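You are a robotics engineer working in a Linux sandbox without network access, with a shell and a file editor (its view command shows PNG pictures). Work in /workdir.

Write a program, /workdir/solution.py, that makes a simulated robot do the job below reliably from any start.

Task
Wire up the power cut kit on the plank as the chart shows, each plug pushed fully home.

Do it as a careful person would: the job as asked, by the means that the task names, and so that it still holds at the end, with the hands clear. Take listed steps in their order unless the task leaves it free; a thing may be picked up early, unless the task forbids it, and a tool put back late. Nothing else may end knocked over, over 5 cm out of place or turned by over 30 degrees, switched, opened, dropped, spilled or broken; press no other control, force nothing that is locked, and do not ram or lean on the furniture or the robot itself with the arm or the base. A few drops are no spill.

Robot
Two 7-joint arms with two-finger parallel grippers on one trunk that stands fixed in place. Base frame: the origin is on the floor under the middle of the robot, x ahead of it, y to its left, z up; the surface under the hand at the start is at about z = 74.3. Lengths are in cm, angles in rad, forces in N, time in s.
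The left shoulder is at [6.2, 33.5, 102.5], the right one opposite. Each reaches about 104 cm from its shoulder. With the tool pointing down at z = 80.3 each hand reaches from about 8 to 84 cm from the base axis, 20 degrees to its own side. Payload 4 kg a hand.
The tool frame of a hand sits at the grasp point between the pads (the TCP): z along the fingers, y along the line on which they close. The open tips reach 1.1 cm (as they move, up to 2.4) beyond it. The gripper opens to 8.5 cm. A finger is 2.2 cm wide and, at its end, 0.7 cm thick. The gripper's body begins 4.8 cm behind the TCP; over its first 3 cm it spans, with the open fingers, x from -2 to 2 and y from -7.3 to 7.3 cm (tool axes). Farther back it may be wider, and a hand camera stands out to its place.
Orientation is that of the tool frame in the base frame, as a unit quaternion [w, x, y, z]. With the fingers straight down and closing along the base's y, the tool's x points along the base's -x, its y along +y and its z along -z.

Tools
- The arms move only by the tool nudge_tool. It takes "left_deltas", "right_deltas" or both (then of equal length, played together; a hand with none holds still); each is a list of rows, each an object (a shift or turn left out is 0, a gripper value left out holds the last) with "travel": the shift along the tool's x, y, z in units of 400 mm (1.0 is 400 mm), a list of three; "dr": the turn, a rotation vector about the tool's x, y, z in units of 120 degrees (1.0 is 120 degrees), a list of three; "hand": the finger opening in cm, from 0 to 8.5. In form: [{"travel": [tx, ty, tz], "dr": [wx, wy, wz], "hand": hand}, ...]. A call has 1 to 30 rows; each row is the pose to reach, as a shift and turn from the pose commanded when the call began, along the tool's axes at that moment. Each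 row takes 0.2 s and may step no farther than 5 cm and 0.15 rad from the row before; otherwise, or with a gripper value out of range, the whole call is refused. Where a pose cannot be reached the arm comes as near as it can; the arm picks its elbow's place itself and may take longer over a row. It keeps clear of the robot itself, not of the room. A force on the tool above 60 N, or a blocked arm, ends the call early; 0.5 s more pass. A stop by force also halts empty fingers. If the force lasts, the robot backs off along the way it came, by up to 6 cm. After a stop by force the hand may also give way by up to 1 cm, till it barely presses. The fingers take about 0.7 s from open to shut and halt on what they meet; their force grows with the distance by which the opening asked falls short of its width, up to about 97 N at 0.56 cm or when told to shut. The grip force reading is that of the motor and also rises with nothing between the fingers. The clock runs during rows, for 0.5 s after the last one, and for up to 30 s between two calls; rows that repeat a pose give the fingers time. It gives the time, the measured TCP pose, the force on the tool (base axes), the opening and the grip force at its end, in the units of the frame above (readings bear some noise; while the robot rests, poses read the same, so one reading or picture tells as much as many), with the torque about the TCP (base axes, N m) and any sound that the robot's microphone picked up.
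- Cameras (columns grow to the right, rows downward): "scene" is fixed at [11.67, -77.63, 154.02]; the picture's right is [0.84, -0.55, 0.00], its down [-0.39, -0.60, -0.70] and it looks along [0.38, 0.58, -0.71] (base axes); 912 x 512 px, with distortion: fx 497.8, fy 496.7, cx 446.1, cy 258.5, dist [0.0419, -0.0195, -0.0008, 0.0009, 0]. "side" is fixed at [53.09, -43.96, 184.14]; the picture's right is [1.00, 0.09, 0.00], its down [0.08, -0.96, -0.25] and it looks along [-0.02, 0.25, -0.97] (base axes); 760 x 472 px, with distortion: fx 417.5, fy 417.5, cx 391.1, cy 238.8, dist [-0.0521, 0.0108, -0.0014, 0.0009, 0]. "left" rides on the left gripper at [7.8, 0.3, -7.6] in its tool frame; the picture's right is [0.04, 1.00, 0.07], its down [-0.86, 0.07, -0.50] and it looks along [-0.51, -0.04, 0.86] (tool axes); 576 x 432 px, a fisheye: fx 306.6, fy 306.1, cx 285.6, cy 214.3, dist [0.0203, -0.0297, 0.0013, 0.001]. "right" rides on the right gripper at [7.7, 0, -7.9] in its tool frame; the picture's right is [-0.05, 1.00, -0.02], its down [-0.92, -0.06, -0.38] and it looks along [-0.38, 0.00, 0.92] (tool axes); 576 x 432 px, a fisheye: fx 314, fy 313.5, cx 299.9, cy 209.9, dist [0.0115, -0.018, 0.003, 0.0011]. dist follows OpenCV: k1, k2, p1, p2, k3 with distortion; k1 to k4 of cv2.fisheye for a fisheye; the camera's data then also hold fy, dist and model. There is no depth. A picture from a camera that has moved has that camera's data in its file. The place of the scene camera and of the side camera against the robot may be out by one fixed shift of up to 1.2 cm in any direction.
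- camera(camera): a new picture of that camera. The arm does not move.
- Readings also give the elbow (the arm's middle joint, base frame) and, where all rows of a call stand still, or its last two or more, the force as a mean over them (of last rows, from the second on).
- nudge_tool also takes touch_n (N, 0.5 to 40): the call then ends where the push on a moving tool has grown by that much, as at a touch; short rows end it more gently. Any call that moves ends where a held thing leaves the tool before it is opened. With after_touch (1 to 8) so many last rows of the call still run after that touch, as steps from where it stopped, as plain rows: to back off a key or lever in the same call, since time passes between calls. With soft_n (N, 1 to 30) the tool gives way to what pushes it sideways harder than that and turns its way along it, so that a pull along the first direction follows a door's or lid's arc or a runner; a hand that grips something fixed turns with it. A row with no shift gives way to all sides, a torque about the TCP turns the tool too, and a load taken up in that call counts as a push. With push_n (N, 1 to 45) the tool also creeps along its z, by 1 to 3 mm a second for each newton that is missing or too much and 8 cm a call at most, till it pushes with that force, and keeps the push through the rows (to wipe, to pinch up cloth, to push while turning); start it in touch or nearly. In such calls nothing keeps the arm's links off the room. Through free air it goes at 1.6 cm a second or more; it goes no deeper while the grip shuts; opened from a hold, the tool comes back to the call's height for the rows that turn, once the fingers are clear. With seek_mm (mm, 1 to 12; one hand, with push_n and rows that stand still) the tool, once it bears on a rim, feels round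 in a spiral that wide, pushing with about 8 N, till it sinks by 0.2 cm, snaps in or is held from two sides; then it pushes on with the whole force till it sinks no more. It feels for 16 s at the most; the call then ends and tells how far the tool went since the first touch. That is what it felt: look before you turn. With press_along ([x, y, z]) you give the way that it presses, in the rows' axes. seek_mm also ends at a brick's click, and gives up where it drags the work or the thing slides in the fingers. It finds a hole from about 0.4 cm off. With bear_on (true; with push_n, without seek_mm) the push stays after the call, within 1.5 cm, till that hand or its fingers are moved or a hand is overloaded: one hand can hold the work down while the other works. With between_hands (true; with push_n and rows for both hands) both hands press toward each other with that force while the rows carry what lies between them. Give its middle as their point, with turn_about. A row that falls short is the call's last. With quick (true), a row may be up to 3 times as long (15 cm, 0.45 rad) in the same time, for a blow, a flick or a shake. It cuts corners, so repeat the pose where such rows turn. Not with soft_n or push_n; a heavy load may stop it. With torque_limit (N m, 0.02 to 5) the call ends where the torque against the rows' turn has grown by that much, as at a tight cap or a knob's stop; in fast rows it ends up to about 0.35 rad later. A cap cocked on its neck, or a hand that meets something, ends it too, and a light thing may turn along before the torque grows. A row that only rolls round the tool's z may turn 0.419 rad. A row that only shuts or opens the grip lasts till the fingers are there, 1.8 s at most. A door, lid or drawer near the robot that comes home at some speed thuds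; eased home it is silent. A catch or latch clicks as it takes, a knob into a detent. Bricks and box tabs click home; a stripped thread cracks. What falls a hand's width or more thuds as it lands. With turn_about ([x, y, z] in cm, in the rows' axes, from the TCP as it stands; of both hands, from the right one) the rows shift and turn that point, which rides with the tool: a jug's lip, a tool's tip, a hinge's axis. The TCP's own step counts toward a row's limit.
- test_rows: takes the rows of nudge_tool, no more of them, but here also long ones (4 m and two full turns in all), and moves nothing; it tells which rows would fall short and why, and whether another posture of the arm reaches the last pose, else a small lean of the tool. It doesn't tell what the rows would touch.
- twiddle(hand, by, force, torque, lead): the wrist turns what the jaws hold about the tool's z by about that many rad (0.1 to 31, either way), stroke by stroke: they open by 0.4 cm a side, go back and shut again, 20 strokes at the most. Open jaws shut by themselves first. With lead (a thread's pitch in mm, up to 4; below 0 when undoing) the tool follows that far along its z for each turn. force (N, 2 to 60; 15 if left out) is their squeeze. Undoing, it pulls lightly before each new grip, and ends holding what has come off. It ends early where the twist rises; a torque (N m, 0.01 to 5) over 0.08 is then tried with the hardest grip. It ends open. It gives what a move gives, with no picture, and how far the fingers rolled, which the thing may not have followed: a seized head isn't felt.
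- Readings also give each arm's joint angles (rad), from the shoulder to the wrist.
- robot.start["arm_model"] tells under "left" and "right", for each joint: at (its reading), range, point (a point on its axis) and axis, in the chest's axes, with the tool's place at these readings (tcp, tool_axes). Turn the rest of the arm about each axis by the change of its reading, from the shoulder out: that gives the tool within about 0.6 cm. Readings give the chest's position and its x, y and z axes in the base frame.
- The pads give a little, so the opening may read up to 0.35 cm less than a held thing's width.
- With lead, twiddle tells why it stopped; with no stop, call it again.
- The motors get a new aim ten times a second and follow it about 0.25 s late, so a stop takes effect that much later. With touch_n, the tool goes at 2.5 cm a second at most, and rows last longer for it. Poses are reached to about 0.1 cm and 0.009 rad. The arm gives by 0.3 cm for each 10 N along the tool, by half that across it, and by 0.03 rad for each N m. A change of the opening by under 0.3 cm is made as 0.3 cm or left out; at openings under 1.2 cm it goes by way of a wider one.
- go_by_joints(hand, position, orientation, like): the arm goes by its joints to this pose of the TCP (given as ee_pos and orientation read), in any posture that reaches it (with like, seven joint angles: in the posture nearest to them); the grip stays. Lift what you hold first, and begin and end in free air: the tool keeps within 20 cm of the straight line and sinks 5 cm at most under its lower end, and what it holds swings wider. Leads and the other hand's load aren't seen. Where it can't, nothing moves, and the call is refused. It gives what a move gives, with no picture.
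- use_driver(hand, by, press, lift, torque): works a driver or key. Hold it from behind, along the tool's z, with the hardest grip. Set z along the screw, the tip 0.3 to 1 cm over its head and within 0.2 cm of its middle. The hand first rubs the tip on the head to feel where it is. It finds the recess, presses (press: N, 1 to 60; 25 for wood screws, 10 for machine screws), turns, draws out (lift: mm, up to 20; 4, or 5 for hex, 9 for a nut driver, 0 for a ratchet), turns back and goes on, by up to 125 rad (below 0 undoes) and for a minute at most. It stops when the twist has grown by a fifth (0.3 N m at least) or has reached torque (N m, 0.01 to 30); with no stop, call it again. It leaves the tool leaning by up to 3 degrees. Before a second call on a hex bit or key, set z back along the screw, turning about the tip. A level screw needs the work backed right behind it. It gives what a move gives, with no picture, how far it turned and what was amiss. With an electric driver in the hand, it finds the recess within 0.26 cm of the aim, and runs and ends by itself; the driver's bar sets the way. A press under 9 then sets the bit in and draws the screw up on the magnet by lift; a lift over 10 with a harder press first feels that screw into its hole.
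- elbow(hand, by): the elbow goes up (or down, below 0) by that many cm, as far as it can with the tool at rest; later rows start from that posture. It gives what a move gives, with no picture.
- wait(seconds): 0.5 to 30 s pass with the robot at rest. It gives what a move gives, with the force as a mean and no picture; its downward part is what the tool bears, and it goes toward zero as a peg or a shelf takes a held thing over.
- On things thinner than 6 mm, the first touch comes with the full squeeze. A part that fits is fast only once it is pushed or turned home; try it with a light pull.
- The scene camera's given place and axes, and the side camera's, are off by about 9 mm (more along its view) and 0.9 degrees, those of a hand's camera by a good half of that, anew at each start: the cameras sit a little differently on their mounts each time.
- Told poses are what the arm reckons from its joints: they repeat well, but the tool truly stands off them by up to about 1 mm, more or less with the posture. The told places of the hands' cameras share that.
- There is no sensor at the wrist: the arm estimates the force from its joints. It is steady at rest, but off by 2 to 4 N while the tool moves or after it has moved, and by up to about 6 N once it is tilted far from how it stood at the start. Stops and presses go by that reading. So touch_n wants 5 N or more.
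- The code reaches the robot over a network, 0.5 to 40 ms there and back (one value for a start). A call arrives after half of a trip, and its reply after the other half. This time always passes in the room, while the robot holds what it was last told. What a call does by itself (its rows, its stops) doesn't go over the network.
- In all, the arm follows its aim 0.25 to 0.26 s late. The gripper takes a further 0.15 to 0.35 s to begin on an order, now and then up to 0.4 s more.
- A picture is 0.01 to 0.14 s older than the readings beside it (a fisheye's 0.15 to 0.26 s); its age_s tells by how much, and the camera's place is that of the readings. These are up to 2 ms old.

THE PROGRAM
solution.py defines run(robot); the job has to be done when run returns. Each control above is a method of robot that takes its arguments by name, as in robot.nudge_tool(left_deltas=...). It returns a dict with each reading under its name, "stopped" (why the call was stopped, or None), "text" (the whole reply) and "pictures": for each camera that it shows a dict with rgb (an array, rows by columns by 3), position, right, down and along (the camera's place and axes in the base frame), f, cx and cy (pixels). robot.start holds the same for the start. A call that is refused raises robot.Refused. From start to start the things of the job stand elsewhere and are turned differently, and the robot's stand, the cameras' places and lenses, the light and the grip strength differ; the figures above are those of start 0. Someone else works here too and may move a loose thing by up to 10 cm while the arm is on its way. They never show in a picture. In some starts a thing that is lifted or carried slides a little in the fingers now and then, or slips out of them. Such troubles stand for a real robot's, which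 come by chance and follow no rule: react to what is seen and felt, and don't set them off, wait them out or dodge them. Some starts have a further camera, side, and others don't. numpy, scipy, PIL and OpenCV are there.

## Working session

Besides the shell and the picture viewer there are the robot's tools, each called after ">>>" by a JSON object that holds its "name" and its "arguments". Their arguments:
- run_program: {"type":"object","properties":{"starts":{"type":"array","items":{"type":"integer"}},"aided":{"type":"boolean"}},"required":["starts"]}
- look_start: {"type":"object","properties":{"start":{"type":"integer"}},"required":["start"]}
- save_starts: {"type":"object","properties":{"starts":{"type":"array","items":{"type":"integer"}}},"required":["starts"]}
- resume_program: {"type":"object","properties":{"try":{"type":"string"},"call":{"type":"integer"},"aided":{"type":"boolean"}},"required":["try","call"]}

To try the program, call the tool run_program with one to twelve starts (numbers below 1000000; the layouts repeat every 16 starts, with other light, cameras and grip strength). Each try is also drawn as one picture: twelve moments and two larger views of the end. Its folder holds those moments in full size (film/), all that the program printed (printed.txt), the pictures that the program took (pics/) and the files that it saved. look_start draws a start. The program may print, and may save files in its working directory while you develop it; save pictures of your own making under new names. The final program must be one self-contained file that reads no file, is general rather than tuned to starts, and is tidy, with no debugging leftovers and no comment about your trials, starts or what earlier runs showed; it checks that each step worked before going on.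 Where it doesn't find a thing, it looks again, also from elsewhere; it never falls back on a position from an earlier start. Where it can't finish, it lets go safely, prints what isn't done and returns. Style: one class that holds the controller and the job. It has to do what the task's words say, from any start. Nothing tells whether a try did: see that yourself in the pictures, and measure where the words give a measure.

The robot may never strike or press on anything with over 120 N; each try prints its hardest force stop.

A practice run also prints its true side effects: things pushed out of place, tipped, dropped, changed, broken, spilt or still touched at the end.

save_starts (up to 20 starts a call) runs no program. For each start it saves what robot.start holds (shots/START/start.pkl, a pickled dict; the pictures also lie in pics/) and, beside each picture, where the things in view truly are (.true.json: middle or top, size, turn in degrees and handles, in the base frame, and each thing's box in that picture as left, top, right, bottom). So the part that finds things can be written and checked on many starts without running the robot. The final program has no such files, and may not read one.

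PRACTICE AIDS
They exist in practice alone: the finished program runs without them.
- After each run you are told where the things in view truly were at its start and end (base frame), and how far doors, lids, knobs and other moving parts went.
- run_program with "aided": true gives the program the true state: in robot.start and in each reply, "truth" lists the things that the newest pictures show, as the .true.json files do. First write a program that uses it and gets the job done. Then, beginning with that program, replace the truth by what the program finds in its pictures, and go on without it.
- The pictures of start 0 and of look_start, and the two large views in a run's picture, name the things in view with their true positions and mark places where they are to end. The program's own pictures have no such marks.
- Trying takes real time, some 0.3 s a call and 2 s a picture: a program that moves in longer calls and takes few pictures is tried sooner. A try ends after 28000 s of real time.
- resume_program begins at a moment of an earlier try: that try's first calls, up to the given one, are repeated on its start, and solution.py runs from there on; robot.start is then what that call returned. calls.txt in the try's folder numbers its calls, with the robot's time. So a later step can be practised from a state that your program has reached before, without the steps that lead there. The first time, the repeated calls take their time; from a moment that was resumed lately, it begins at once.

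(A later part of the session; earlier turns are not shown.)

```bash
cd /workdir; wc -l src/*.py; ls; cat src/70_work.py
```

```text
   105 src/00_head.py
    79 src/10_geom.py
   180 src/20_arms.py
    46 src/30_cam.py
    50 src/40_kit.py
   114 src/45_sock.py
   231 src/50_leads.py
   232 src/60_plan.py
   343 src/70_work.py
    81 src/collect.py
    35 src/collect1.py
    77 src/collect2.py
    99 src/devrun.py
    32 src/exp_edge.py
    27 src/exp_head.py
     6 src/exp_rad.py
    20 src/exp_rock.py
    27 src/exp_stress.py
    30 src/exp_tip.py
    13 src/exp_twin.py
     4 src/final.py
  1831 total
cam.py
cv.py
dev.py
e.py
e1.py
e2.py
e3.py
e4.py
e5.py
ed.py
final_v4.py
final_v5.py
lay.pkl
lib0.py
mkexp.py
mkexp.sh
mkres.py
montage.py
p67.py
pics
runs
sec.sh
shots
solution.py
src
src_topple
src_v0
src_v1
src_v2
src_v3
src_v4
src_v5
src_v5pre
st3.py
st_edge.py
st_edge2.py
st_elbow.py
st_elbow2.py
st_open.py
st_order.py
st_order2.py
st_slant.py
start0
sv.py
t1.py
t10.py
t11.py
t12.py
t13.py
t14.py
t15.py
t16.py
t17.py
t18.py
t19.py
t2.py
t20.py
t21.py
t22.py
t23.py
t24.py
t25.py
t26.py
t27.py
t28.py
t29.py
t3.py
t30.py
t31.py
t32.py
t33.py
t34.py
t35.py
t36.py
t37.py
t38.py
t4.py
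t5.py
t6.py
t7.py
t8.py
t9.py
t_116.py
t_brink.py
t_cal.py
t_cal2.py
t_col.py
t_exp.py
t_fin.py
t_gap116.py
t_gap116b.py
t_gh.py
t_kink.py
t_map.py
t_roll.py
t_top.py
v

    # ------------------------------------------------------------------ handling

    def close_views(self, plug, name):
        """Pictures of a plug from above and from both sides, as far as the kit leaves room."""
        target, heading, views = self.to_kit(plug[:3]), plug[3] - self.kit_heading, []
        hands = self.nearest_hands(self.socket[name])
        hands.sort(key=lambda hand: self.posture(hand, self.plug_grasp(hand, plug, 2)) is None)
        for hand, (aside, height) in product(hands, ((10, 19), (0, 20), (-10, 19), (8, 30), (-8, 30))):
            if len(views) < 3:
                views += self.look_from(hand, target + self.turn(heading) @ [0, aside, height], target, heading, 0)
        return views

    def take(self, hand, grasp):
        """Lowers the hand from above the grasp and shuts it. Tells whether it did so without being held up."""
        if self.move(hand, self.shifted(grasp, 1.5 * UP), step=1.5, touch_n=8):
            self.move(hand, grasp, step=0.3, touch_n=7)
        self.grip(hand, 0)
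        self.taken_at = grasp
        return not self.now["stopped"] and self.measured(hand)[2] < grasp[2] + 0.3

    def drawn_back(self, pose):
        """The pose, drawn up and back along the fingers until they are clear of a plug."""
        return pose + np.r_[UP - 4 * self.tool_axes(pose)[:, 2], 0, 0, 0]

    def let_go(self, hand):
        """Opens the hand and lifts it clear. If a cable has caught on a finger, it gives slack and twists free."""
        self.grip(hand, min(max(self.opening(hand), 0.6) + 1.0, WIDE_OPEN))
        self.settle(hand)
        clear = self.drawn_back(self.aim[hand])
        self.move(hand, clear, step=1.5)
        for twist in (0, 0.8, -0.8):
            slack = clear + [0, 0, 0, twist, 0, 0]
            if twist and self.reachable(hand, slack, 4):
                self.move(hand, slack, opening=4)
            if self.move(hand, self.at_height(self.aim[hand], 16), step=1.5, opening=4 if twist else 3, touch_n=12):
                break

    def carry(self, hand, goal):
        """Carries what the hand holds to the goal. Tells whether it got there without a pull or a slip."""
        return self.move(hand, *self.carry_way(self.aim[hand], goal), step=2.5, touch_n=14)

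    def lay_down(self, hand):
        """Lets go of what the hand holds on the table nearby or, if a cable holds it back, where it was taken."""
        out = self.to_kit(self.aim[hand][:3])[0]
        nearby = self.at_height(self.shifted(self.aim[hand], [np.clip(out, -24, -11) - out, 0, 0]), 0)
        for pose in (nearby, self.taken_at):
            below = self.off_table(pose, 3, 0.6)
            self.move(hand, self.at_height(below, self.aim[hand][2] - self.table), below, step=1.5, touch_n=12)
            if self.aim[hand][2] < below[2] + 1.5:
                break
        self.let_go(hand)

    def put_at(self, hand, lead, goal):
        """Lays the held lead down at the goal."""
        if self.opening(hand) > BODY_GRIP:
            self.left_at[lead] = goal
        if not self.carry(hand, goal) and self.aim[hand][2] > goal[2] + 1.5:
            self.lay_down(hand)
        else:
            self.let_go(hand)

    def put_aside(self, hand, name):
        """Lays a plug that is held for plugging in on a free spot."""
        spot = self.free_spot(name, self.at_height(self.aim[hand], 0), 1.3)
        self.put_at(hand, LEAD_OF[name], self.off_table(np.r_[spot[:4], LEAN, 0], 3, 0.5))

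    def spread(self, hand, pose):
        """Parts the strands of a folded lead by opening the fingers between them."""
        if self.travel(hand, self.shifted(pose, HOVER * UP), 0):
            self.settle(hand)
            self.take(hand, pose)
            for opening in np.linspace(1.5, SPREAD, 4):
                tips_down = self.shifted(pose, (self.finger_reach(opening) - FINGER_REACH) * UP)
                self.move(hand, tips_down, opening=opening, touch_n=7)
            self.move(hand, self.shifted(pose, 0.2 * UP))
            self.grip(hand, 1.2)
            self.let_go(hand)

    def shift(self, views, plug, name, whole):
        """Moves an awkward plug to where it can be taken well."""
        plan = self.plan_shift(views, plug, name, whole)
        if plan is None:
            self.setbacks[LEAD_OF[name]].append(plug)
            return
        hand, grasp, opening, goal = plan
        if self.travel(hand, self.shifted(grasp, HOVER * UP), opening):
            self.settle(hand)
            self.take(hand, grasp)
            self.put_at(hand, LEAD_OF[name], goal)

    # ---------------------------------------------------------------- plugging in

    def tip_place(self, hand, name, tip):
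        """Where the held plug's tip is from the socket's mouth, along the kit's axes."""
        pose = self.measured(hand)
        return (pose[:3] + self.tool_axes(pose) @ tip - self.socket[name]) @ self.turn(self.kit_heading)

    def press(self, hand, rows, push, uphill, **options):
        """Presses toward the sockets, a little uphill because the arm sags under the push."""
        way = self.turn(self.kit_heading) @ [1, 0, uphill] @ self.tool_axes(self.aim[hand])
        self.call("nudge_tool", **{hand + "_deltas": rows}, push_n=push, press_along=way.tolist(), **options)
        self.aim[hand] = self.measured(hand)

    def bend_wrist(self, hand, least):
        """Lowers the elbow if the wrist is so straight that the arm could not tilt the hand smoothly."""
        if abs(self.now[hand + "_joint angles"][5]) < least:
            self.call("elbow", hand=hand, by=-7)

    def rock(self, hand, name, tip, push, degrees):
        """Presses the plug in while rocking it up and down about its tip, so that it does not wedge."""
        self.bend_wrist(hand, 0.3)
        square = self.at_socket(name, tip, self.tip_place(hand, name, tip))
        if np.abs(square - self.aim[hand])[3:].max() > DEG:
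            self.move(hand, square)
        rows = [{"dr": [0, float(np.sin(phase)) * degrees / 120, 0]} for phase in np.arange(1, 17) * np.pi / 4]
        self.press(hand, rows, push, 0.35, turn_about=tip.tolist())

    def relax(self, hand, free):
        """Gives way until the force on the hand is as it was in free air."""
        for _ in range(3):
            along, aside, up = force = (self.force(hand) - free) @ self.turn(self.kit_heading)
            if np.linalg.norm(force) < 4:
                break
            self.move(hand, self.shifted(self.aim[hand], [0.05 * along, 0.07 * aside, 0.06 * up + 0.018 * along]))
            self.aim[hand] = self.measured(hand)

    def withdraw(self, hand, name, tip, free):
        """Draws the held plug straight out of the socket's mouth."""
        for _ in range(10):
            if self.tip_place(hand, name, tip)[0] < -0.6:
                break
            _, aside, up = (self.force(hand) - free) @ self.turn(self.kit_heading)
            self.move(hand, self.shifted(self.aim[hand], [-0.5, 0.05 * aside, 0.04 * up - 0.1]), step=0.25)
        self.settle(hand)

    def entered(self, hand, name, tip, depth=ENTERED):
        """Whether the plug is still held, with its tip this deep in the socket."""
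        return self.opening(hand) > BODY_GRIP and self.tip_place(hand, name, tip)[0] > depth

    def push_home(self, hand, name, tip, free, pushes=PUSHES):
        """Pushes ever harder until the plug snaps in, then once more so that it bottoms. Tells whether it did."""
        depth = 0.05 if LEAD_OF[name] in FLAT_LEADS else 0.2
        for push, degrees in pushes:
            self.rock(hand, name, tip, push, degrees)
            self.relax(hand, free)
            if self.heard("snap"):
                self.rock(hand, name, tip, max(push, 27), 2)
                self.relax(hand, free)
                return True
            if not self.entered(hand, name, tip, depth):
                break
            depth = ENTERED
        return False

    def insert(self, hand, name, tip):
        """Finds the socket with the plug that is held before it and pushes it home. Tells whether it snapped in."""
        for rise, seek in ((0, False), (0, True), (0.5, True), (-0.5, True)):
            self.bend_wrist(hand, 0.6)
            self.settle(hand)
            free = self.force(hand)
            self.heard("snap")
            self.move(hand, *(self.at_socket(name, tip, (x, 0, rise)) for x in (-0.7, -0.2)), step=0.4, touch_n=8)
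            if seek:
                self.press(hand, [{}] * 3, 10, 0.2, seek_mm=8)
                self.relax(hand, free)
            if self.push_home(hand, name, tip, free):
                return True
            jammed = self.entered(hand, name, tip)
            self.withdraw(hand, name, tip, free)
            if jammed or self.opening(hand) < BODY_GRIP:
                break
        return False

    def holds_plug(self, hand, lead):
        """Whether the opening is that of the plug's body: across its sides or, if it is square, its corners."""
        width = 2 * self.body(lead)[1]
        return width - 0.2 < self.opening(hand) < (width + 0.16 if lead in FLAT_LEADS else 1.53 * width)

    def grip_anew(self, hand, lead, plug):
        """Rolls the hand either way round a flat plug that it holds by the corners. Gives the plug's pose."""
        opening = self.opening(hand) + 0.5
        for cant in np.array([CANT, -CANT]) * (-1) ** len(self.setbacks[lead]):
            plug = max(plug, self.resting(lead, np.r_[plug[:5], cant]), key=lambda pose: pose[2])
            grasp = self.plug_grasp(hand, plug, opening, cant)
            if not self.holds_plug(hand, lead) and self.reachable(hand, grasp, opening):
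                self.grip(hand, opening)
                self.move(hand, grasp, step=0.3, touch_n=7)
                self.grip(hand, 0)
        return plug

    def plug_in(self, hand, name, plug):
        """Plugs in the plug that the hand has just taken in this pose, lets go and looks whether it sits."""
        tip = self.tip_in_hand(self.measured(hand), plug)
        if not self.carry(hand, self.at_socket(name, tip)) or self.opening(hand) < BODY_GRIP:
            self.lay_down(hand)
            return
        if self.insert(hand, name, tip):
            self.let_go(hand)
            self.plugged[name] = USUAL_GAP
        else:
            self.put_aside(hand, name)
        self.inspect(name)

    def pick_up(self, views, plug, name, hand, opening):
        """Takes the plug as it lies and plugs it in. The hand ends empty whatever happens."""
        lead = LEAD_OF[name]
        if not self.travel(hand, self.shifted(self.plug_grasp(hand, plug, opening), HOVER * UP), opening):
            return
        above = self.look(hand)
        plug = None if self.gone(above, lead, plug) else self.measure_plug(views + [above], lead, plug)
        if plug is None or abs(self.wrap(plug[3] - self.aim[hand][3])) > 30 * DEG:
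            return
        taken = self.take(hand, self.plug_grasp(hand, plug, opening))
        if taken and lead in FLAT_LEADS and 0.16 <= self.opening(hand) - 2 * FLAT_BODY[1] < 0.35:
            plug = self.grip_anew(hand, lead, plug)
        if taken and self.holds_plug(hand, lead):
            self.plug_in(hand, name, plug)
        else:
            self.put_aside(hand, name)

    def hand_over(self, name, giver, grasp, offer, taker, plug):
        """Passes a flat plug from hand to hand, which turns it off its edge, and plugs it in. Both hands end empty."""
        if not self.travel(giver, self.shifted(grasp, HOVER * UP), 2):
            return
        self.settle(giver)
        if self.take(giver, grasp) and 0.2 < self.opening(giver) < 1.08 and self.carry(giver, offer):
            self.settle(giver)
            hold = self.plug_grasp(taker, plug, 3, plug[5])
            if self.move(taker, self.drawn_back(self.drawn_back(hold)), opening=3):
                self.settle(taker)
                if self.move(taker, hold - np.r_[2 * self.tool_axes(hold)[:, 2], 0, 0, 0], hold, step=0.8, touch_n=8):
                    self.grip(taker, 0)
            if 1.4 < self.opening(taker) < 2.2:
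                self.taken_at = self.at_height(hold, 0)
                self.let_go(giver)
                self.park(giver)
                self.plug_in(taker, name, plug)
                return
            self.let_go(taker)
            self.park(taker)
        self.lay_down(giver)

    def in_socket(self, name, gap):
        """The pose of a plug whose body stands this far out of the socket."""
        return self.shifted(np.r_[self.socket[name], self.kit_heading, 0, 0], [-gap - SEATED, 0, 0])

    def press_again(self, name, gap):
        """Takes hold of a plug that stands out of its socket and pushes it home."""
        hand, plug = self.nearest_hands(self.socket[name])[0], self.in_socket(name, gap)
        grasp = self.plug_grasp(hand, plug, 2.8)
        if self.travel(hand, self.drawn_back(grasp), 2.8):
            if self.move(hand, grasp, step=0.8, touch_n=8):
                self.settle(hand)
                free = self.force(hand)
                self.grip(hand, 0)
                if self.holds_plug(hand, LEAD_OF[name]):
                    pushes = PUSHES if gap > SEAT_GAP or name not in self.plugged else PUSHES[:-1]
                    self.push_home(hand, name, self.tip_in_hand(grasp, plug), free, pushes)
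            self.let_go(hand)

    def seat_gap(self, name):
        """Looks from two sides how far the plug's body stands out of the socket. None if there is no plug in it."""
        lead, hand = LEAD_OF[name], self.nearest_hands(self.socket[name])[0]
        x, y, z = self.to_kit(self.socket[name])
        views = [view for aside in (5, -5) for view in self.look_from(hand, (-2, y + aside, 23), (-2, y, z), 0)]
        if len(views) < 2:
            return self.plugged.get(name)
        out, across = np.arange(1.3, 4.5, 0.02), np.linspace(-1, 1, 101)
        points = self.to_base(self.grid(x - out, y + across, [z])).reshape(len(out), -1, 3)
        colour = np.min([self.sample(view, self.lead_colours(view)[lead], points) for view in views], 0)
        on_body = out < 2.1
        body = colour[on_body][:, np.abs(across) < 0.3]
        if np.percentile(body, 30) < (0.15 if name in self.plugged else 0.35):
            return None
        widths = (colour > np.median(body) / 2).sum(1)
        behind_body = ~on_body & (widths < 0.75 * np.median(widths[on_body]))
        return min(out[behind_body], default=out[-1]) - SEATED - self.body(lead)[0]

    def inspect(self, name, tugged=False):
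        """Notes whether the socket holds its plug, after pressing it again if it is doubtful or was much tugged at."""
        gap = self.seat_gap(name)
        if gap is not None and (tugged or gap > min(self.plugged.get(name, -np.inf) + CREEP, SEAT_GAP)):
            self.press_again(name, gap)
            gap = self.seat_gap(name)
        self.plugged[name] = gap
        if gap is None:
            del self.plugged[name]

    # ------------------------------------------------------------------- the job

    def find_end(self):
        """The loose end to deal with next, or None. Unless it shows clearly, it is looked for again from elsewhere."""
        for distance, stations in ((12, (12, 36)), (8, (3, 24, 45))):
            self.survey(distance, stations)
            end = self.next_end()
            if end is not None and end[0] >= PLUG_MATCH:
                break
        return end

    def work_on(self, match, end, name):
        """Plugs the loose end in, or else moves it to where that can be done."""
        lead = LEAD_OF[name]
        views = self.close_views(end, name) if self.sight_socket(name) else []
        plug = self.measure_plug(views, lead, end) if views and match > 0.6 else None
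        ready = plug is not None and np.abs(plug[4:]).max() < 60 * DEG and not self.tried(lead, plug, 0.5)
        self.left_at.pop(lead, None)
        if ready and not self.too_soon(lead, end) and (plan := self.plan_plugging(views, plug, name)):
            self.pick_up(views, plug, name, *plan)
            if name not in self.plugged:
                self.setbacks[lead].append(plug)
        elif plug is not None and plug[5] > 60 * DEG and (plan := self.plan_handover(views, plug, name)):
            self.hand_over(name, *plan)
            if name not in self.plugged:
                self.setbacks[lead].append(plug)
        elif plan := self.plan_spreading(end, lead):
            self.spread(*plan)
        else:
            self.shift(views, end if plug is None else plug, name, plug is not None)

    def wire_up(self):
        """Plugs in one end after the other. All sockets are inspected when none is left or a plug has popped out."""
        for _ in range(ROUNDS):
            end = self.find_end() if len(self.plugged) < len(SOCKETS) else None
            if end is not None:
                self.work_on(*end)
            if end is None or self.heard("pop"):
                believed = set(self.plugged)
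                for name in SOCKETS:
                    self.inspect(name, tugged=len(self.setbacks[LEAD_OF[name]]) > 5)
                if end is None and believed == set(self.plugged):
                    break

    def run(self):
        if self.locate_kit():
            self.wire_up()
        else:
            print("The kit and its sockets were not found.")
        for hand in HANDS:
            self.park(hand)
        for name in SOCKETS:
            if self.plugged.get(name, np.inf) > SEAT_GAP:
                print(f"Not done: the {LEAD_OF[name]} lead is not home in the socket {name}.")
```

```bash
cd /workdir; cat src/00_head.py src/10_geom.py src/20_arms.py; cat mkres.py
```

```text
"""Wires up the power cut kit: five leads, each from the battery unit to its device.

Lengths are in cm, angles in rad, forces in N.

Kit frame: its origin lies on the table under the battery unit's middle socket, x points into
the sockets, y runs to the left along the plank, z is up.
Hand pose: [x, y, z, heading, lean, roll] in the base frame. At zero angles the fingers point
down with the camera on the +x side; lean swings the fingers toward the heading, roll turns
the hand about the heading.
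Plug pose: [x, y, z, heading, pitch, roll] of the middle of the plug's body, tip toward the heading.
"""
from itertools import product

import cv2
import numpy as np
from scipy.optimize import least_squares
from scipy.spatial.transform import Rotation

HANDS = ("left", "right")
UP = np.array([0.0, 0.0, 1.0])
DEG = np.pi / 180

# The chart: each lead's two sockets, the left one first.
CHART = {"red": ("solar panel", "PANEL"), "black": ("radio", "RADIO"),
         "yellow": ("PHONES", "phone dock"), "green": ("LAMP 1", "green lamp"),
         "blue": ("LAMP 2", "blue lamp")}
LEAD_OF = {name: lead for lead, names in CHART.items() for name in names}

# The leads: hue, its spread and the colour's strength; half the length, width and height of a plug's body.
LEAD_TINTS = {"red": (0, 25, 0.45), "yellow": (52, 22, 0.6), "green": (135, 45, 0.25), "blue": (222, 35, 0.45)}
FLAT_LEADS = ("black", "yellow")
FLAT_BODY, ROUND_BODY = (1.2, 0.83, 0.49), (1.25, 0.6, 0.6)
TIP_LENGTH, SEATED = 2.22, 1.27  # from the middle of the body to the tip, and to the socket's mouth when home
CABLE = 0.4
LEAD_REACH = 29.0  # from a socket, with slack to spare

# The kit's build: each socket's place along the plank, and boxes (front, right, back, left, top) round its parts.
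SOCKETS = {"solar panel": 37.5, "radio": 24.0, "PANEL": 9.0, "RADIO": 4.5, "PHONES": 0.0,
           "LAMP 1": -4.5, "LAMP 2": -9.0, "phone dock": -19.6, "green lamp": -30.2, "blue lamp": -40.3}
SOCKET_HEIGHT = 4.75
KIT_BOXES = np.array([(-1.3, -48, 12, 46, 1.7), (0, 33.5, 7, 41.5, 7.5), (1.5, 30, 13, 45, 12), (4, 30, 13, 45, 16),
                      (8, 30, 13, 45, 20), (0, 16, 6, 26.5, 11.8), (3, 15, 5, 18.5, 24), (0, -12.2, 11, 12.2, 11.4),
                      (4, -8, 8, 8, 14), (0, -23.5, 9, -15.5, 10.7), (0, -33.8, 7, -27, 9), (1.2, -33, 6, -27.6, 16),
                      (0, -44.3, 7, -37.4, 9), (1.2, -43.5, 6, -38, 16), (21, -65, 40, 65, 60)])
TABLE_GUESS = 74.3
PLANK_FRONT, TABLE_FRONT, TABLE_SIDE = -1.8, -30.0, 62.5
BRINK = 4.5  # the strip along the table's edges from which one lead could sweep another one off

# The hand: balls (x, y, z, radius in the tool frame) round its body, wrist and camera.
HAND_BALLS = np.array([(0, -4.1, -6.3, 2.3), (0, 4.1, -6.3, 2.3), (0, 0, -6.5, 3), (0, 0, -10.5, 4.4),
                       (0, 0, -15, 4.7), (0, 0, -20, 4.7), (0, 0, -25, 5), (0, 0, -31, 6),
                       (7.8, 0, -7.7, 2.5), (5, 0, -10, 2.5), (5, -2.5, -18, 3), (5, 2.5, -18, 3)])
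FINGER_WIDTH, FINGER_THICKNESS, FINGER_REACH = 2.2, 0.7, 2.4
WIDE_OPEN, BODY_GRIP = 8.5, 0.88  # openings: the widest, and the least on a plug's body
WRIST_LENGTH = 31.0
WRIST_REACH = (27.0, 72.0)
SPREAD = 6.0  # the opening that parts the strands of a folded lead
SIGHT_LINE = 12 * DEG  # off the fingers' direction, where the camera sees past them

# The grasp for plugging in: the hand's lean, and the TCP's place from the middle of the plug's body.
LEAN = 30 * DEG
GRASP_OFFSET = np.array([-1.3, 0, 2.1])
CANT = 17 * DEG  # about how far a twisted cable rolls a flat plug off its face
TIP_OFFSET = np.array([2.55, 0, 1.8])  # the TCP's place when it takes a flat plug that lies on edge by its tip
NOSE_UP = 3 * DEG  # makes up for the wrist's give under the push
HOVER, CARRY_HEIGHT, STANDOFF = 4.0, 9.0, 1.3
PUSHES = ((18, 3), (27, 4.5), (36, 5), (44, 6))  # each with the degrees of rocking
ENTERED = 0.3  # the depth from which a tip is surely in its socket
USUAL_GAP, SEAT_GAP = 0.15, 0.35  # how far a plug seems to stand out when it is home, as a rule and at the most
CREEP = 0.11  # the growth of that gap at which the plug is pressed again

CELL = 0.15  # of the top views
OUTLINE = 60  # points on a plug's outline
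PLUG_MATCH = 0.9  # the least match of a plug on a top view
HOPELESS = -1.0  # the match, marked down for each fruitless try, at which a doubtful end is given up
CROWDED = 0.5  # the least colour that counts as something in the fingers' way
ROUNDS = 70


class KitWirer:
    """The controller of both arms and the job."""

    def __init__(self, robot):
        self.robot = robot
        self.now = robot.start
        self.sounds = ""
        self.plugged = {}  # for each socket with a plug in it, the gap at which it was last seen
        self.setbacks = {lead: [] for lead in CHART}  # where each lead was handled without getting plugged in
        self.pointing = dict.fromkeys(CHART, 0.0)  # how far to the left each lead's plugs pointed while both were loose
        self.left_at = {}  # where each lead was last let go, if it was held by a plug
        self.taken_at = None
        self.kit_origin, self.kit_heading, self.table = None, None, TABLE_GUESS
        self.kit_views, self.socket, self.sightings = [], {}, {}
        self.views, self.maps, self.ends = [], {}, []
        self.shoulder, self.aim, self.mount, self.mount_error = {}, {}, {}, {}
        for hand in HANDS:
            model = robot.start["arm_model"][hand]
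            self.shoulder[hand] = np.add(model["point"][1], robot.start["chest position"])
            wrist_roll = model["at"][6] * model["axis"][6][2]
            self.aim[hand] = self.measured(hand, near=wrist_roll)
            place, axes = self.aim[hand][:3], self.tool_axes(self.aim[hand])
            picture = robot.start["pictures"][hand]
            self.mount[hand] = axes.T @ (picture["position"] - place)
            self.mount_error[hand] = np.zeros(6)

    # ------------------------------------------------------------------ geometry

    @staticmethod
    def wrap(angle, near=0.0):
        return (angle - near + np.pi) % (2 * np.pi) - np.pi + near

    @staticmethod
    def grid(*axes):
        return np.stack(np.meshgrid(*axes, indexing="ij"), -1).reshape(-1, len(axes)).astype(float)

    @staticmethod
    def turn(heading, pitch=0.0, roll=0.0):
        """Axes (as columns: ahead, left, up) of something with these angles."""
        (a, b, c), (sa, sb, sc) = np.cos([heading, pitch, roll]), np.sin([heading, pitch, roll])
        return (np.array([[a, -sa, 0], [sa, a, 0], [0, 0, 1]]) @ np.array([[1, 0, 0], [0, c, -sc], [0, sc, c]])
                @ np.array([[b, 0, -sb], [0, 1, 0], [sb, 0, b]]))

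    def tool_axes(self, pose):
        return self.turn(*pose[3:]) * [1, -1, -1]

    def plug_axes(self, pose):
        return self.turn(*pose[3:5]) @ self.turn(0, 0, pose[5])

    def to_base(self, points):
        return self.kit_origin + np.asarray(points, float) @ self.turn(self.kit_heading).T

    def to_kit(self, points):
        return (np.asarray(points, float) - self.kit_origin) @ self.turn(self.kit_heading)

    def shifted(self, pose, way):
        """The pose, shifted along the kit's axes."""
        return pose + np.r_[self.turn(self.kit_heading) @ way, 0, 0, 0]

    def at_height(self, pose, height):
        return np.r_[pose[:2], self.table + height, pose[3:]]

    @staticmethod
    def apart(first, second):
        """The level distance between places or poses."""
        return np.linalg.norm(first[..., :2] - second[..., :2], axis=-1)

    @staticmethod
    def between(poses, step):
        """Small steps through the poses, after the first one."""
        steps = []
        for start, end in zip(poses, poses[1:]):
            way = end - start
            swing = np.hypot(abs(way[3]) + 0.6 * abs(way[4]), np.hypot(way[4], way[5]))
            count = int(np.ceil(max(np.linalg.norm(way[:3]) / step, swing / 0.14, 1)))
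            steps += [start + way * (k + 1) / count for k in range(count)]
        return steps

    def clearance(self, pose, opening):
        """How far the hand stays from the kit and the plugs in it."""
        if self.kit_origin is None:
            return np.inf
        fingers = [(0, side * (opening / 2 + out), z, radius)
                   for side in (-1, 1) for out, z, radius in ((0, 1.5, 1.1), (0.5, -1, 1.5), (1.4, -3.5, 2))]
        balls = np.r_[HAND_BALLS, fingers]
        plugs = [(-4.5, SOCKETS[name] - 0.7, 0, SOCKETS[name] + 0.7, 5.3) for name in self.plugged]
        boxes = np.array([*KIT_BOXES, *plugs])
        places = self.to_kit(pose[:3] + balls[:, :3] @ self.tool_axes(pose).T)[:, None]
        nearest = np.clip(places, np.pad(boxes[:, :2], ((0, 0), (0, 1))), boxes[:, 2:])
        return (np.linalg.norm(places - nearest, axis=2) - balls[:, 3:]).min()

    def free_way(self, poses, opening):
        return all(self.clearance(pose, opening) > 0.2 for pose in self.between(poses, 2))

    def fingertips(self, pose, opening, width=0.0):
        """Points that the ends of the fingers sweep as they shut from the opening to the width."""
        aside = np.linspace(width / 2, opening / 2 + FINGER_THICKNESS, 8)
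        points = self.grid(np.linspace(-0.5, 0.5, 11) * FINGER_WIDTH, np.r_[-aside, aside], [FINGER_REACH])
        return pose[:3] + points @ self.tool_axes(pose).T

    def off_table(self, pose, opening, gap):
        """The pose, raised as far as the fingertips need to keep the gap to the table."""
        lowest = self.fingertips(pose, opening)[:, 2].min()
        return self.shifted(pose, UP * max(self.table + gap - lowest, 0))

    # ---------------------------------------------------------------------- arms

    def call(self, control, **arguments):
        """Uses a control of the robot and notes its readings. A refused call counts as one that was stopped."""
        try:
            reply = getattr(self.robot, control)(**arguments)
        except self.robot.Refused as refusal:
            reply = {"stopped": f"refused: {refusal}"}
        self.now = {**self.now, **reply}
        self.sounds += str(reply.get("heard") or "")
        return reply

    def heard(self, sound):
        """Whether the microphone has picked up the sound since the last time of asking."""
        found, self.sounds = sound in self.sounds, self.sounds.replace(sound, "")
        return found

    def measured(self, hand, near=None):
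        w, x, y, z = self.now[hand + "_orientation"]
        axes = Rotation.from_quat([x, y, z, w]).as_matrix() * [1, -1, -1]
        heading = self.wrap(np.arctan2(-axes[0, 1], axes[1, 1]), self.aim[hand][3] if near is None else near)
        return np.r_[self.now[hand + "_ee_pos"], heading, np.arctan2(axes[2, 0], axes[2, 2]), np.arcsin(axes[2, 1])]

    def force(self, hand):
        return np.array(self.now[hand + "_force"], float)

    def opening(self, hand):
        return self.now[hand + "_opening"]

    def bearing(self, hand, place):
        way = place[:2] - self.shoulder[hand][:2]
        return np.arctan2(way[1], way[0])

    def rows(self, hand, poses):
        """The poses as rows of nudge_tool."""
        start, axes = self.aim[hand][:3], self.tool_axes(self.aim[hand])
        return [{"travel": (axes.T @ (pose[:3] - start) / 40).tolist(),
                 "dr": (Rotation.from_matrix(axes.T @ self.tool_axes(pose)).as_rotvec() / (120 * DEG)).tolist()}
                for pose in poses]

    def move(self, hand, *targets, step=4.0, opening=None, **options):
        """Goes through the poses on straight lines. Tells whether it got there without a stop."""
        poses = self.between([self.aim[hand], *targets], step)
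        for first in range(0, len(poses), 30):
            part = poses[first:first + 30]
            rows = self.rows(hand, part)
            if opening is not None:
                rows = [dict(row, hand=float(opening)) for row in rows]
            stopped = self.call("nudge_tool", **{hand + "_deltas": rows}, **options)["stopped"]
            self.aim[hand] = part[-1]
            miss = self.measured(hand) - part[-1]
            give = 0.6 + 0.07 * np.linalg.norm(self.force(hand))
            if stopped or np.linalg.norm(miss[:3]) > give or np.linalg.norm(miss[3:]) > 0.08:
                self.aim[hand] = self.measured(hand, near=part[len(part) // 2][3])
                return False
        return True

    def settle(self, hand):
        """Lets the free hand come to rest, and keeps its aim in step with where it is."""
        self.call("wait", seconds=0.7)
        miss = self.measured(hand) - self.aim[hand]
        self.aim[hand] = self.aim[hand] + miss * np.where(np.abs(miss) > [0.12] * 3 + [0.01] * 3, 0.9, 0.3)

    def grip(self, hand, opening):
        self.call("nudge_tool", **{hand + "_deltas": [{"hand": float(opening)}]})
        return self.opening(hand)

    def chain(self, hand, joints):
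        """The tool's place and axes at these joint angles, and how each joint moves it."""
        model = self.robot.start["arm_model"][hand]
        axes, shift, points, ways = np.eye(3), np.array(self.now["chest position"], float), [], []
        for point, axis, angle in zip(np.array(model["point"]), np.array(model["axis"]), joints - model["at"]):
            points.append(axes @ point + shift)
            ways.append(axes @ axis)
            turn = cv2.Rodrigues(axis * angle)[0]
            shift, axes = shift + axes @ (point - turn @ point), axes @ turn
        place = axes @ model["tcp"] + shift
        rates = np.hstack([np.cross(ways, place - points) / 30, ways]).T
        return place, axes @ np.transpose(model["tool_axes"]), rates

    def posture(self, hand, pose):
        """Joint angles with the elbow up that reach the pose with room to spare, or None."""
        model, axes = self.robot.start["arm_model"][hand], self.tool_axes(pose)
        wrist = pose[:3] - WRIST_LENGTH * axes[:, 2]
        if not WRIST_REACH[0] < np.linalg.norm(wrist - self.shoulder[hand]) < WRIST_REACH[1]:
            return None
        bearing = self.bearing(hand, wrist)
        joints = np.array([model["axis"][0][2] * bearing, 0.7, 0, 1.5, 0, 0.9,
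                           model["axis"][6][2] * (pose[3] - bearing)])
        for count in range(24):
            place, turned, rates = self.chain(hand, joints)
            miss = np.r_[(pose[:3] - place) / 30, cv2.Rodrigues(axes @ turned.T)[0].ravel()]
            pull = -joints * [0, 0, 0.5, 0, 0.15, 0, 0] * (count < 18)
            change = pull + rates.T @ np.linalg.solve(rates @ rates.T + 1e-3 * np.eye(6), miss - rates @ pull)
            joints = joints + change / max(1.0, np.abs(change).max() / 0.4)
        low, high = np.transpose(model["range"])
        spare = min((joints - low).min(), (high - joints).min())
        return joints if np.linalg.norm(miss) < 0.01 and spare > 0.08 else None

    def unwound(self, hand, pose):
        """The pose with its heading in the turn that the wrist can make."""
        pose = np.array(pose, float)
        pose[3] = self.wrap(pose[3], self.bearing(hand, pose[:3] - WRIST_LENGTH * self.tool_axes(pose)[:, 2]))
        return pose

    def straighten(self, hand, pose):
        """Takes the empty hand to the pose by its joints, into the posture with the elbow up."""
        joints = self.posture(hand, pose)
        if joints is None:
            return False
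        x, y, z, w = Rotation.from_matrix(self.tool_axes(pose)).as_quat()
        self.call("go_by_joints", hand=hand, position=pose[:3].tolist(), orientation=[w, x, y, z], like=joints.tolist())
        self.aim[hand] = self.unwound(hand, self.measured(hand)) if self.now["stopped"] else pose.copy()
        return not self.now["stopped"]

    def contorted(self, hand):
        joints = self.posture(hand, self.aim[hand])
        return joints is None or np.abs(joints - self.now[hand + "_joint angles"]).max() > 1.0

    def reachable(self, hand, pose, opening):
        return self.clearance(pose, opening) > 0.3 and self.posture(hand, pose) is not None

    def nearest_hands(self, place):
        return sorted(HANDS, key=lambda hand: self.apart(self.shoulder[hand], place))

    def rest_pose(self, hand):
        x, y = self.shoulder[hand][:2]
        return np.array([x + 30, y + 14 * np.sign(y), self.table + 34, 0, 0, 0])

    def park(self, hand):
        """Takes the empty hand out of the way, and unwinds its arm there if need be."""
        pose = self.rest_pose(hand)
        if np.abs(self.aim[hand] - pose).max() > 2 or abs(self.aim[hand][3]) > 0.1:
            self.move(hand, *self.over_the_top(hand, pose), step=4.8)
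            self.unwind(hand)

    def unwind(self, hand):
        """Brings a contorted arm to rest with its elbow up. A flipped wrist turns back best while it is straight."""
        pose = self.rest_pose(hand)
        if self.contorted(hand) and not self.straighten(hand, pose):
            stretched = np.r_[self.shoulder[hand][:2] + [52, 0], self.table + 42, 0, 60 * DEG, 0]
            self.move(hand, stretched)
            self.straighten(hand, stretched)
            self.move(hand, pose)

    def over_the_top(self, hand, pose):
        """A way for the empty hand to the pose, above the leads and clear of the kit."""
        for height in (11, 16, 22, 28):
            way = [self.at_height(end, max(height, end[2] - self.table)) for end in (self.aim[hand], pose)]
            if self.free_way(way, WIDE_OPEN):
                break
        return way + [pose]

    def travel(self, hand, pose, opening):
        """Takes the empty hand to the pose, with the other hand out of its way."""
        self.park(HANDS[hand == "left"])
        for last_try in (False, True):
            rise, *way = self.over_the_top(hand, pose)
            if rise[2] > self.aim[hand][2] + 1:
                self.move(hand, rise)
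            if self.move(hand, *way, step=4.8, opening=opening) and (last_try or not self.contorted(hand)):
                return True
            self.park(hand)
        return False

    def looking_at(self, hand, place, target, heading):
        """The hand pose that shows the target to its camera at the place; all in the kit frame."""
        way = np.subtract(target, place) @ self.turn(heading)
        lean = np.arcsin(way[0] / np.linalg.norm(way)) + SIGHT_LINE
        pose = np.r_[self.to_base(place), self.kit_heading + heading, lean, np.arctan2(way[1], -way[2])]
        pose[:3] -= self.tool_axes(pose) @ self.mount[hand]
        return self.unwound(hand, pose)

    def look_from(self, hand, place, target, *headings):
        """A list with the picture taken from there at the first heading that serves; empty if none does."""
        for heading in headings:
            pose = self.looking_at(hand, place, target, heading)
            if self.reachable(hand, pose, WIDE_OPEN) and self.travel(hand, pose, WIDE_OPEN):
                return [self.look(hand)]
        return []
# mkres.py RUN 'done,list' NRES : dev build for resume_program with the kit state of that run
import sys,pickle,glob,numpy as np
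run,done,n=sys.argv[1],sys.argv[2].split(','),int(sys.argv[3])
S=pickle.load(open('runs/%s/data.pkl'%run,'rb'))['state']
s=''.join(open(f).read() for f in sorted(glob.glob('src/[0-9]*.py')))+open('src/devrun.py').read()
s+='''
DONE=%r; NRES=%d
def _locate(k):
    k.__dict__.update(pickle.loads(%r)); return True
Dev.locate_kit=_locate
def _run(k):
    k.locate_kit(); k.wire_up()
Dev.run=_run
'''%(done,n,pickle.dumps(S))
open('solution.py','w').write(s)
```

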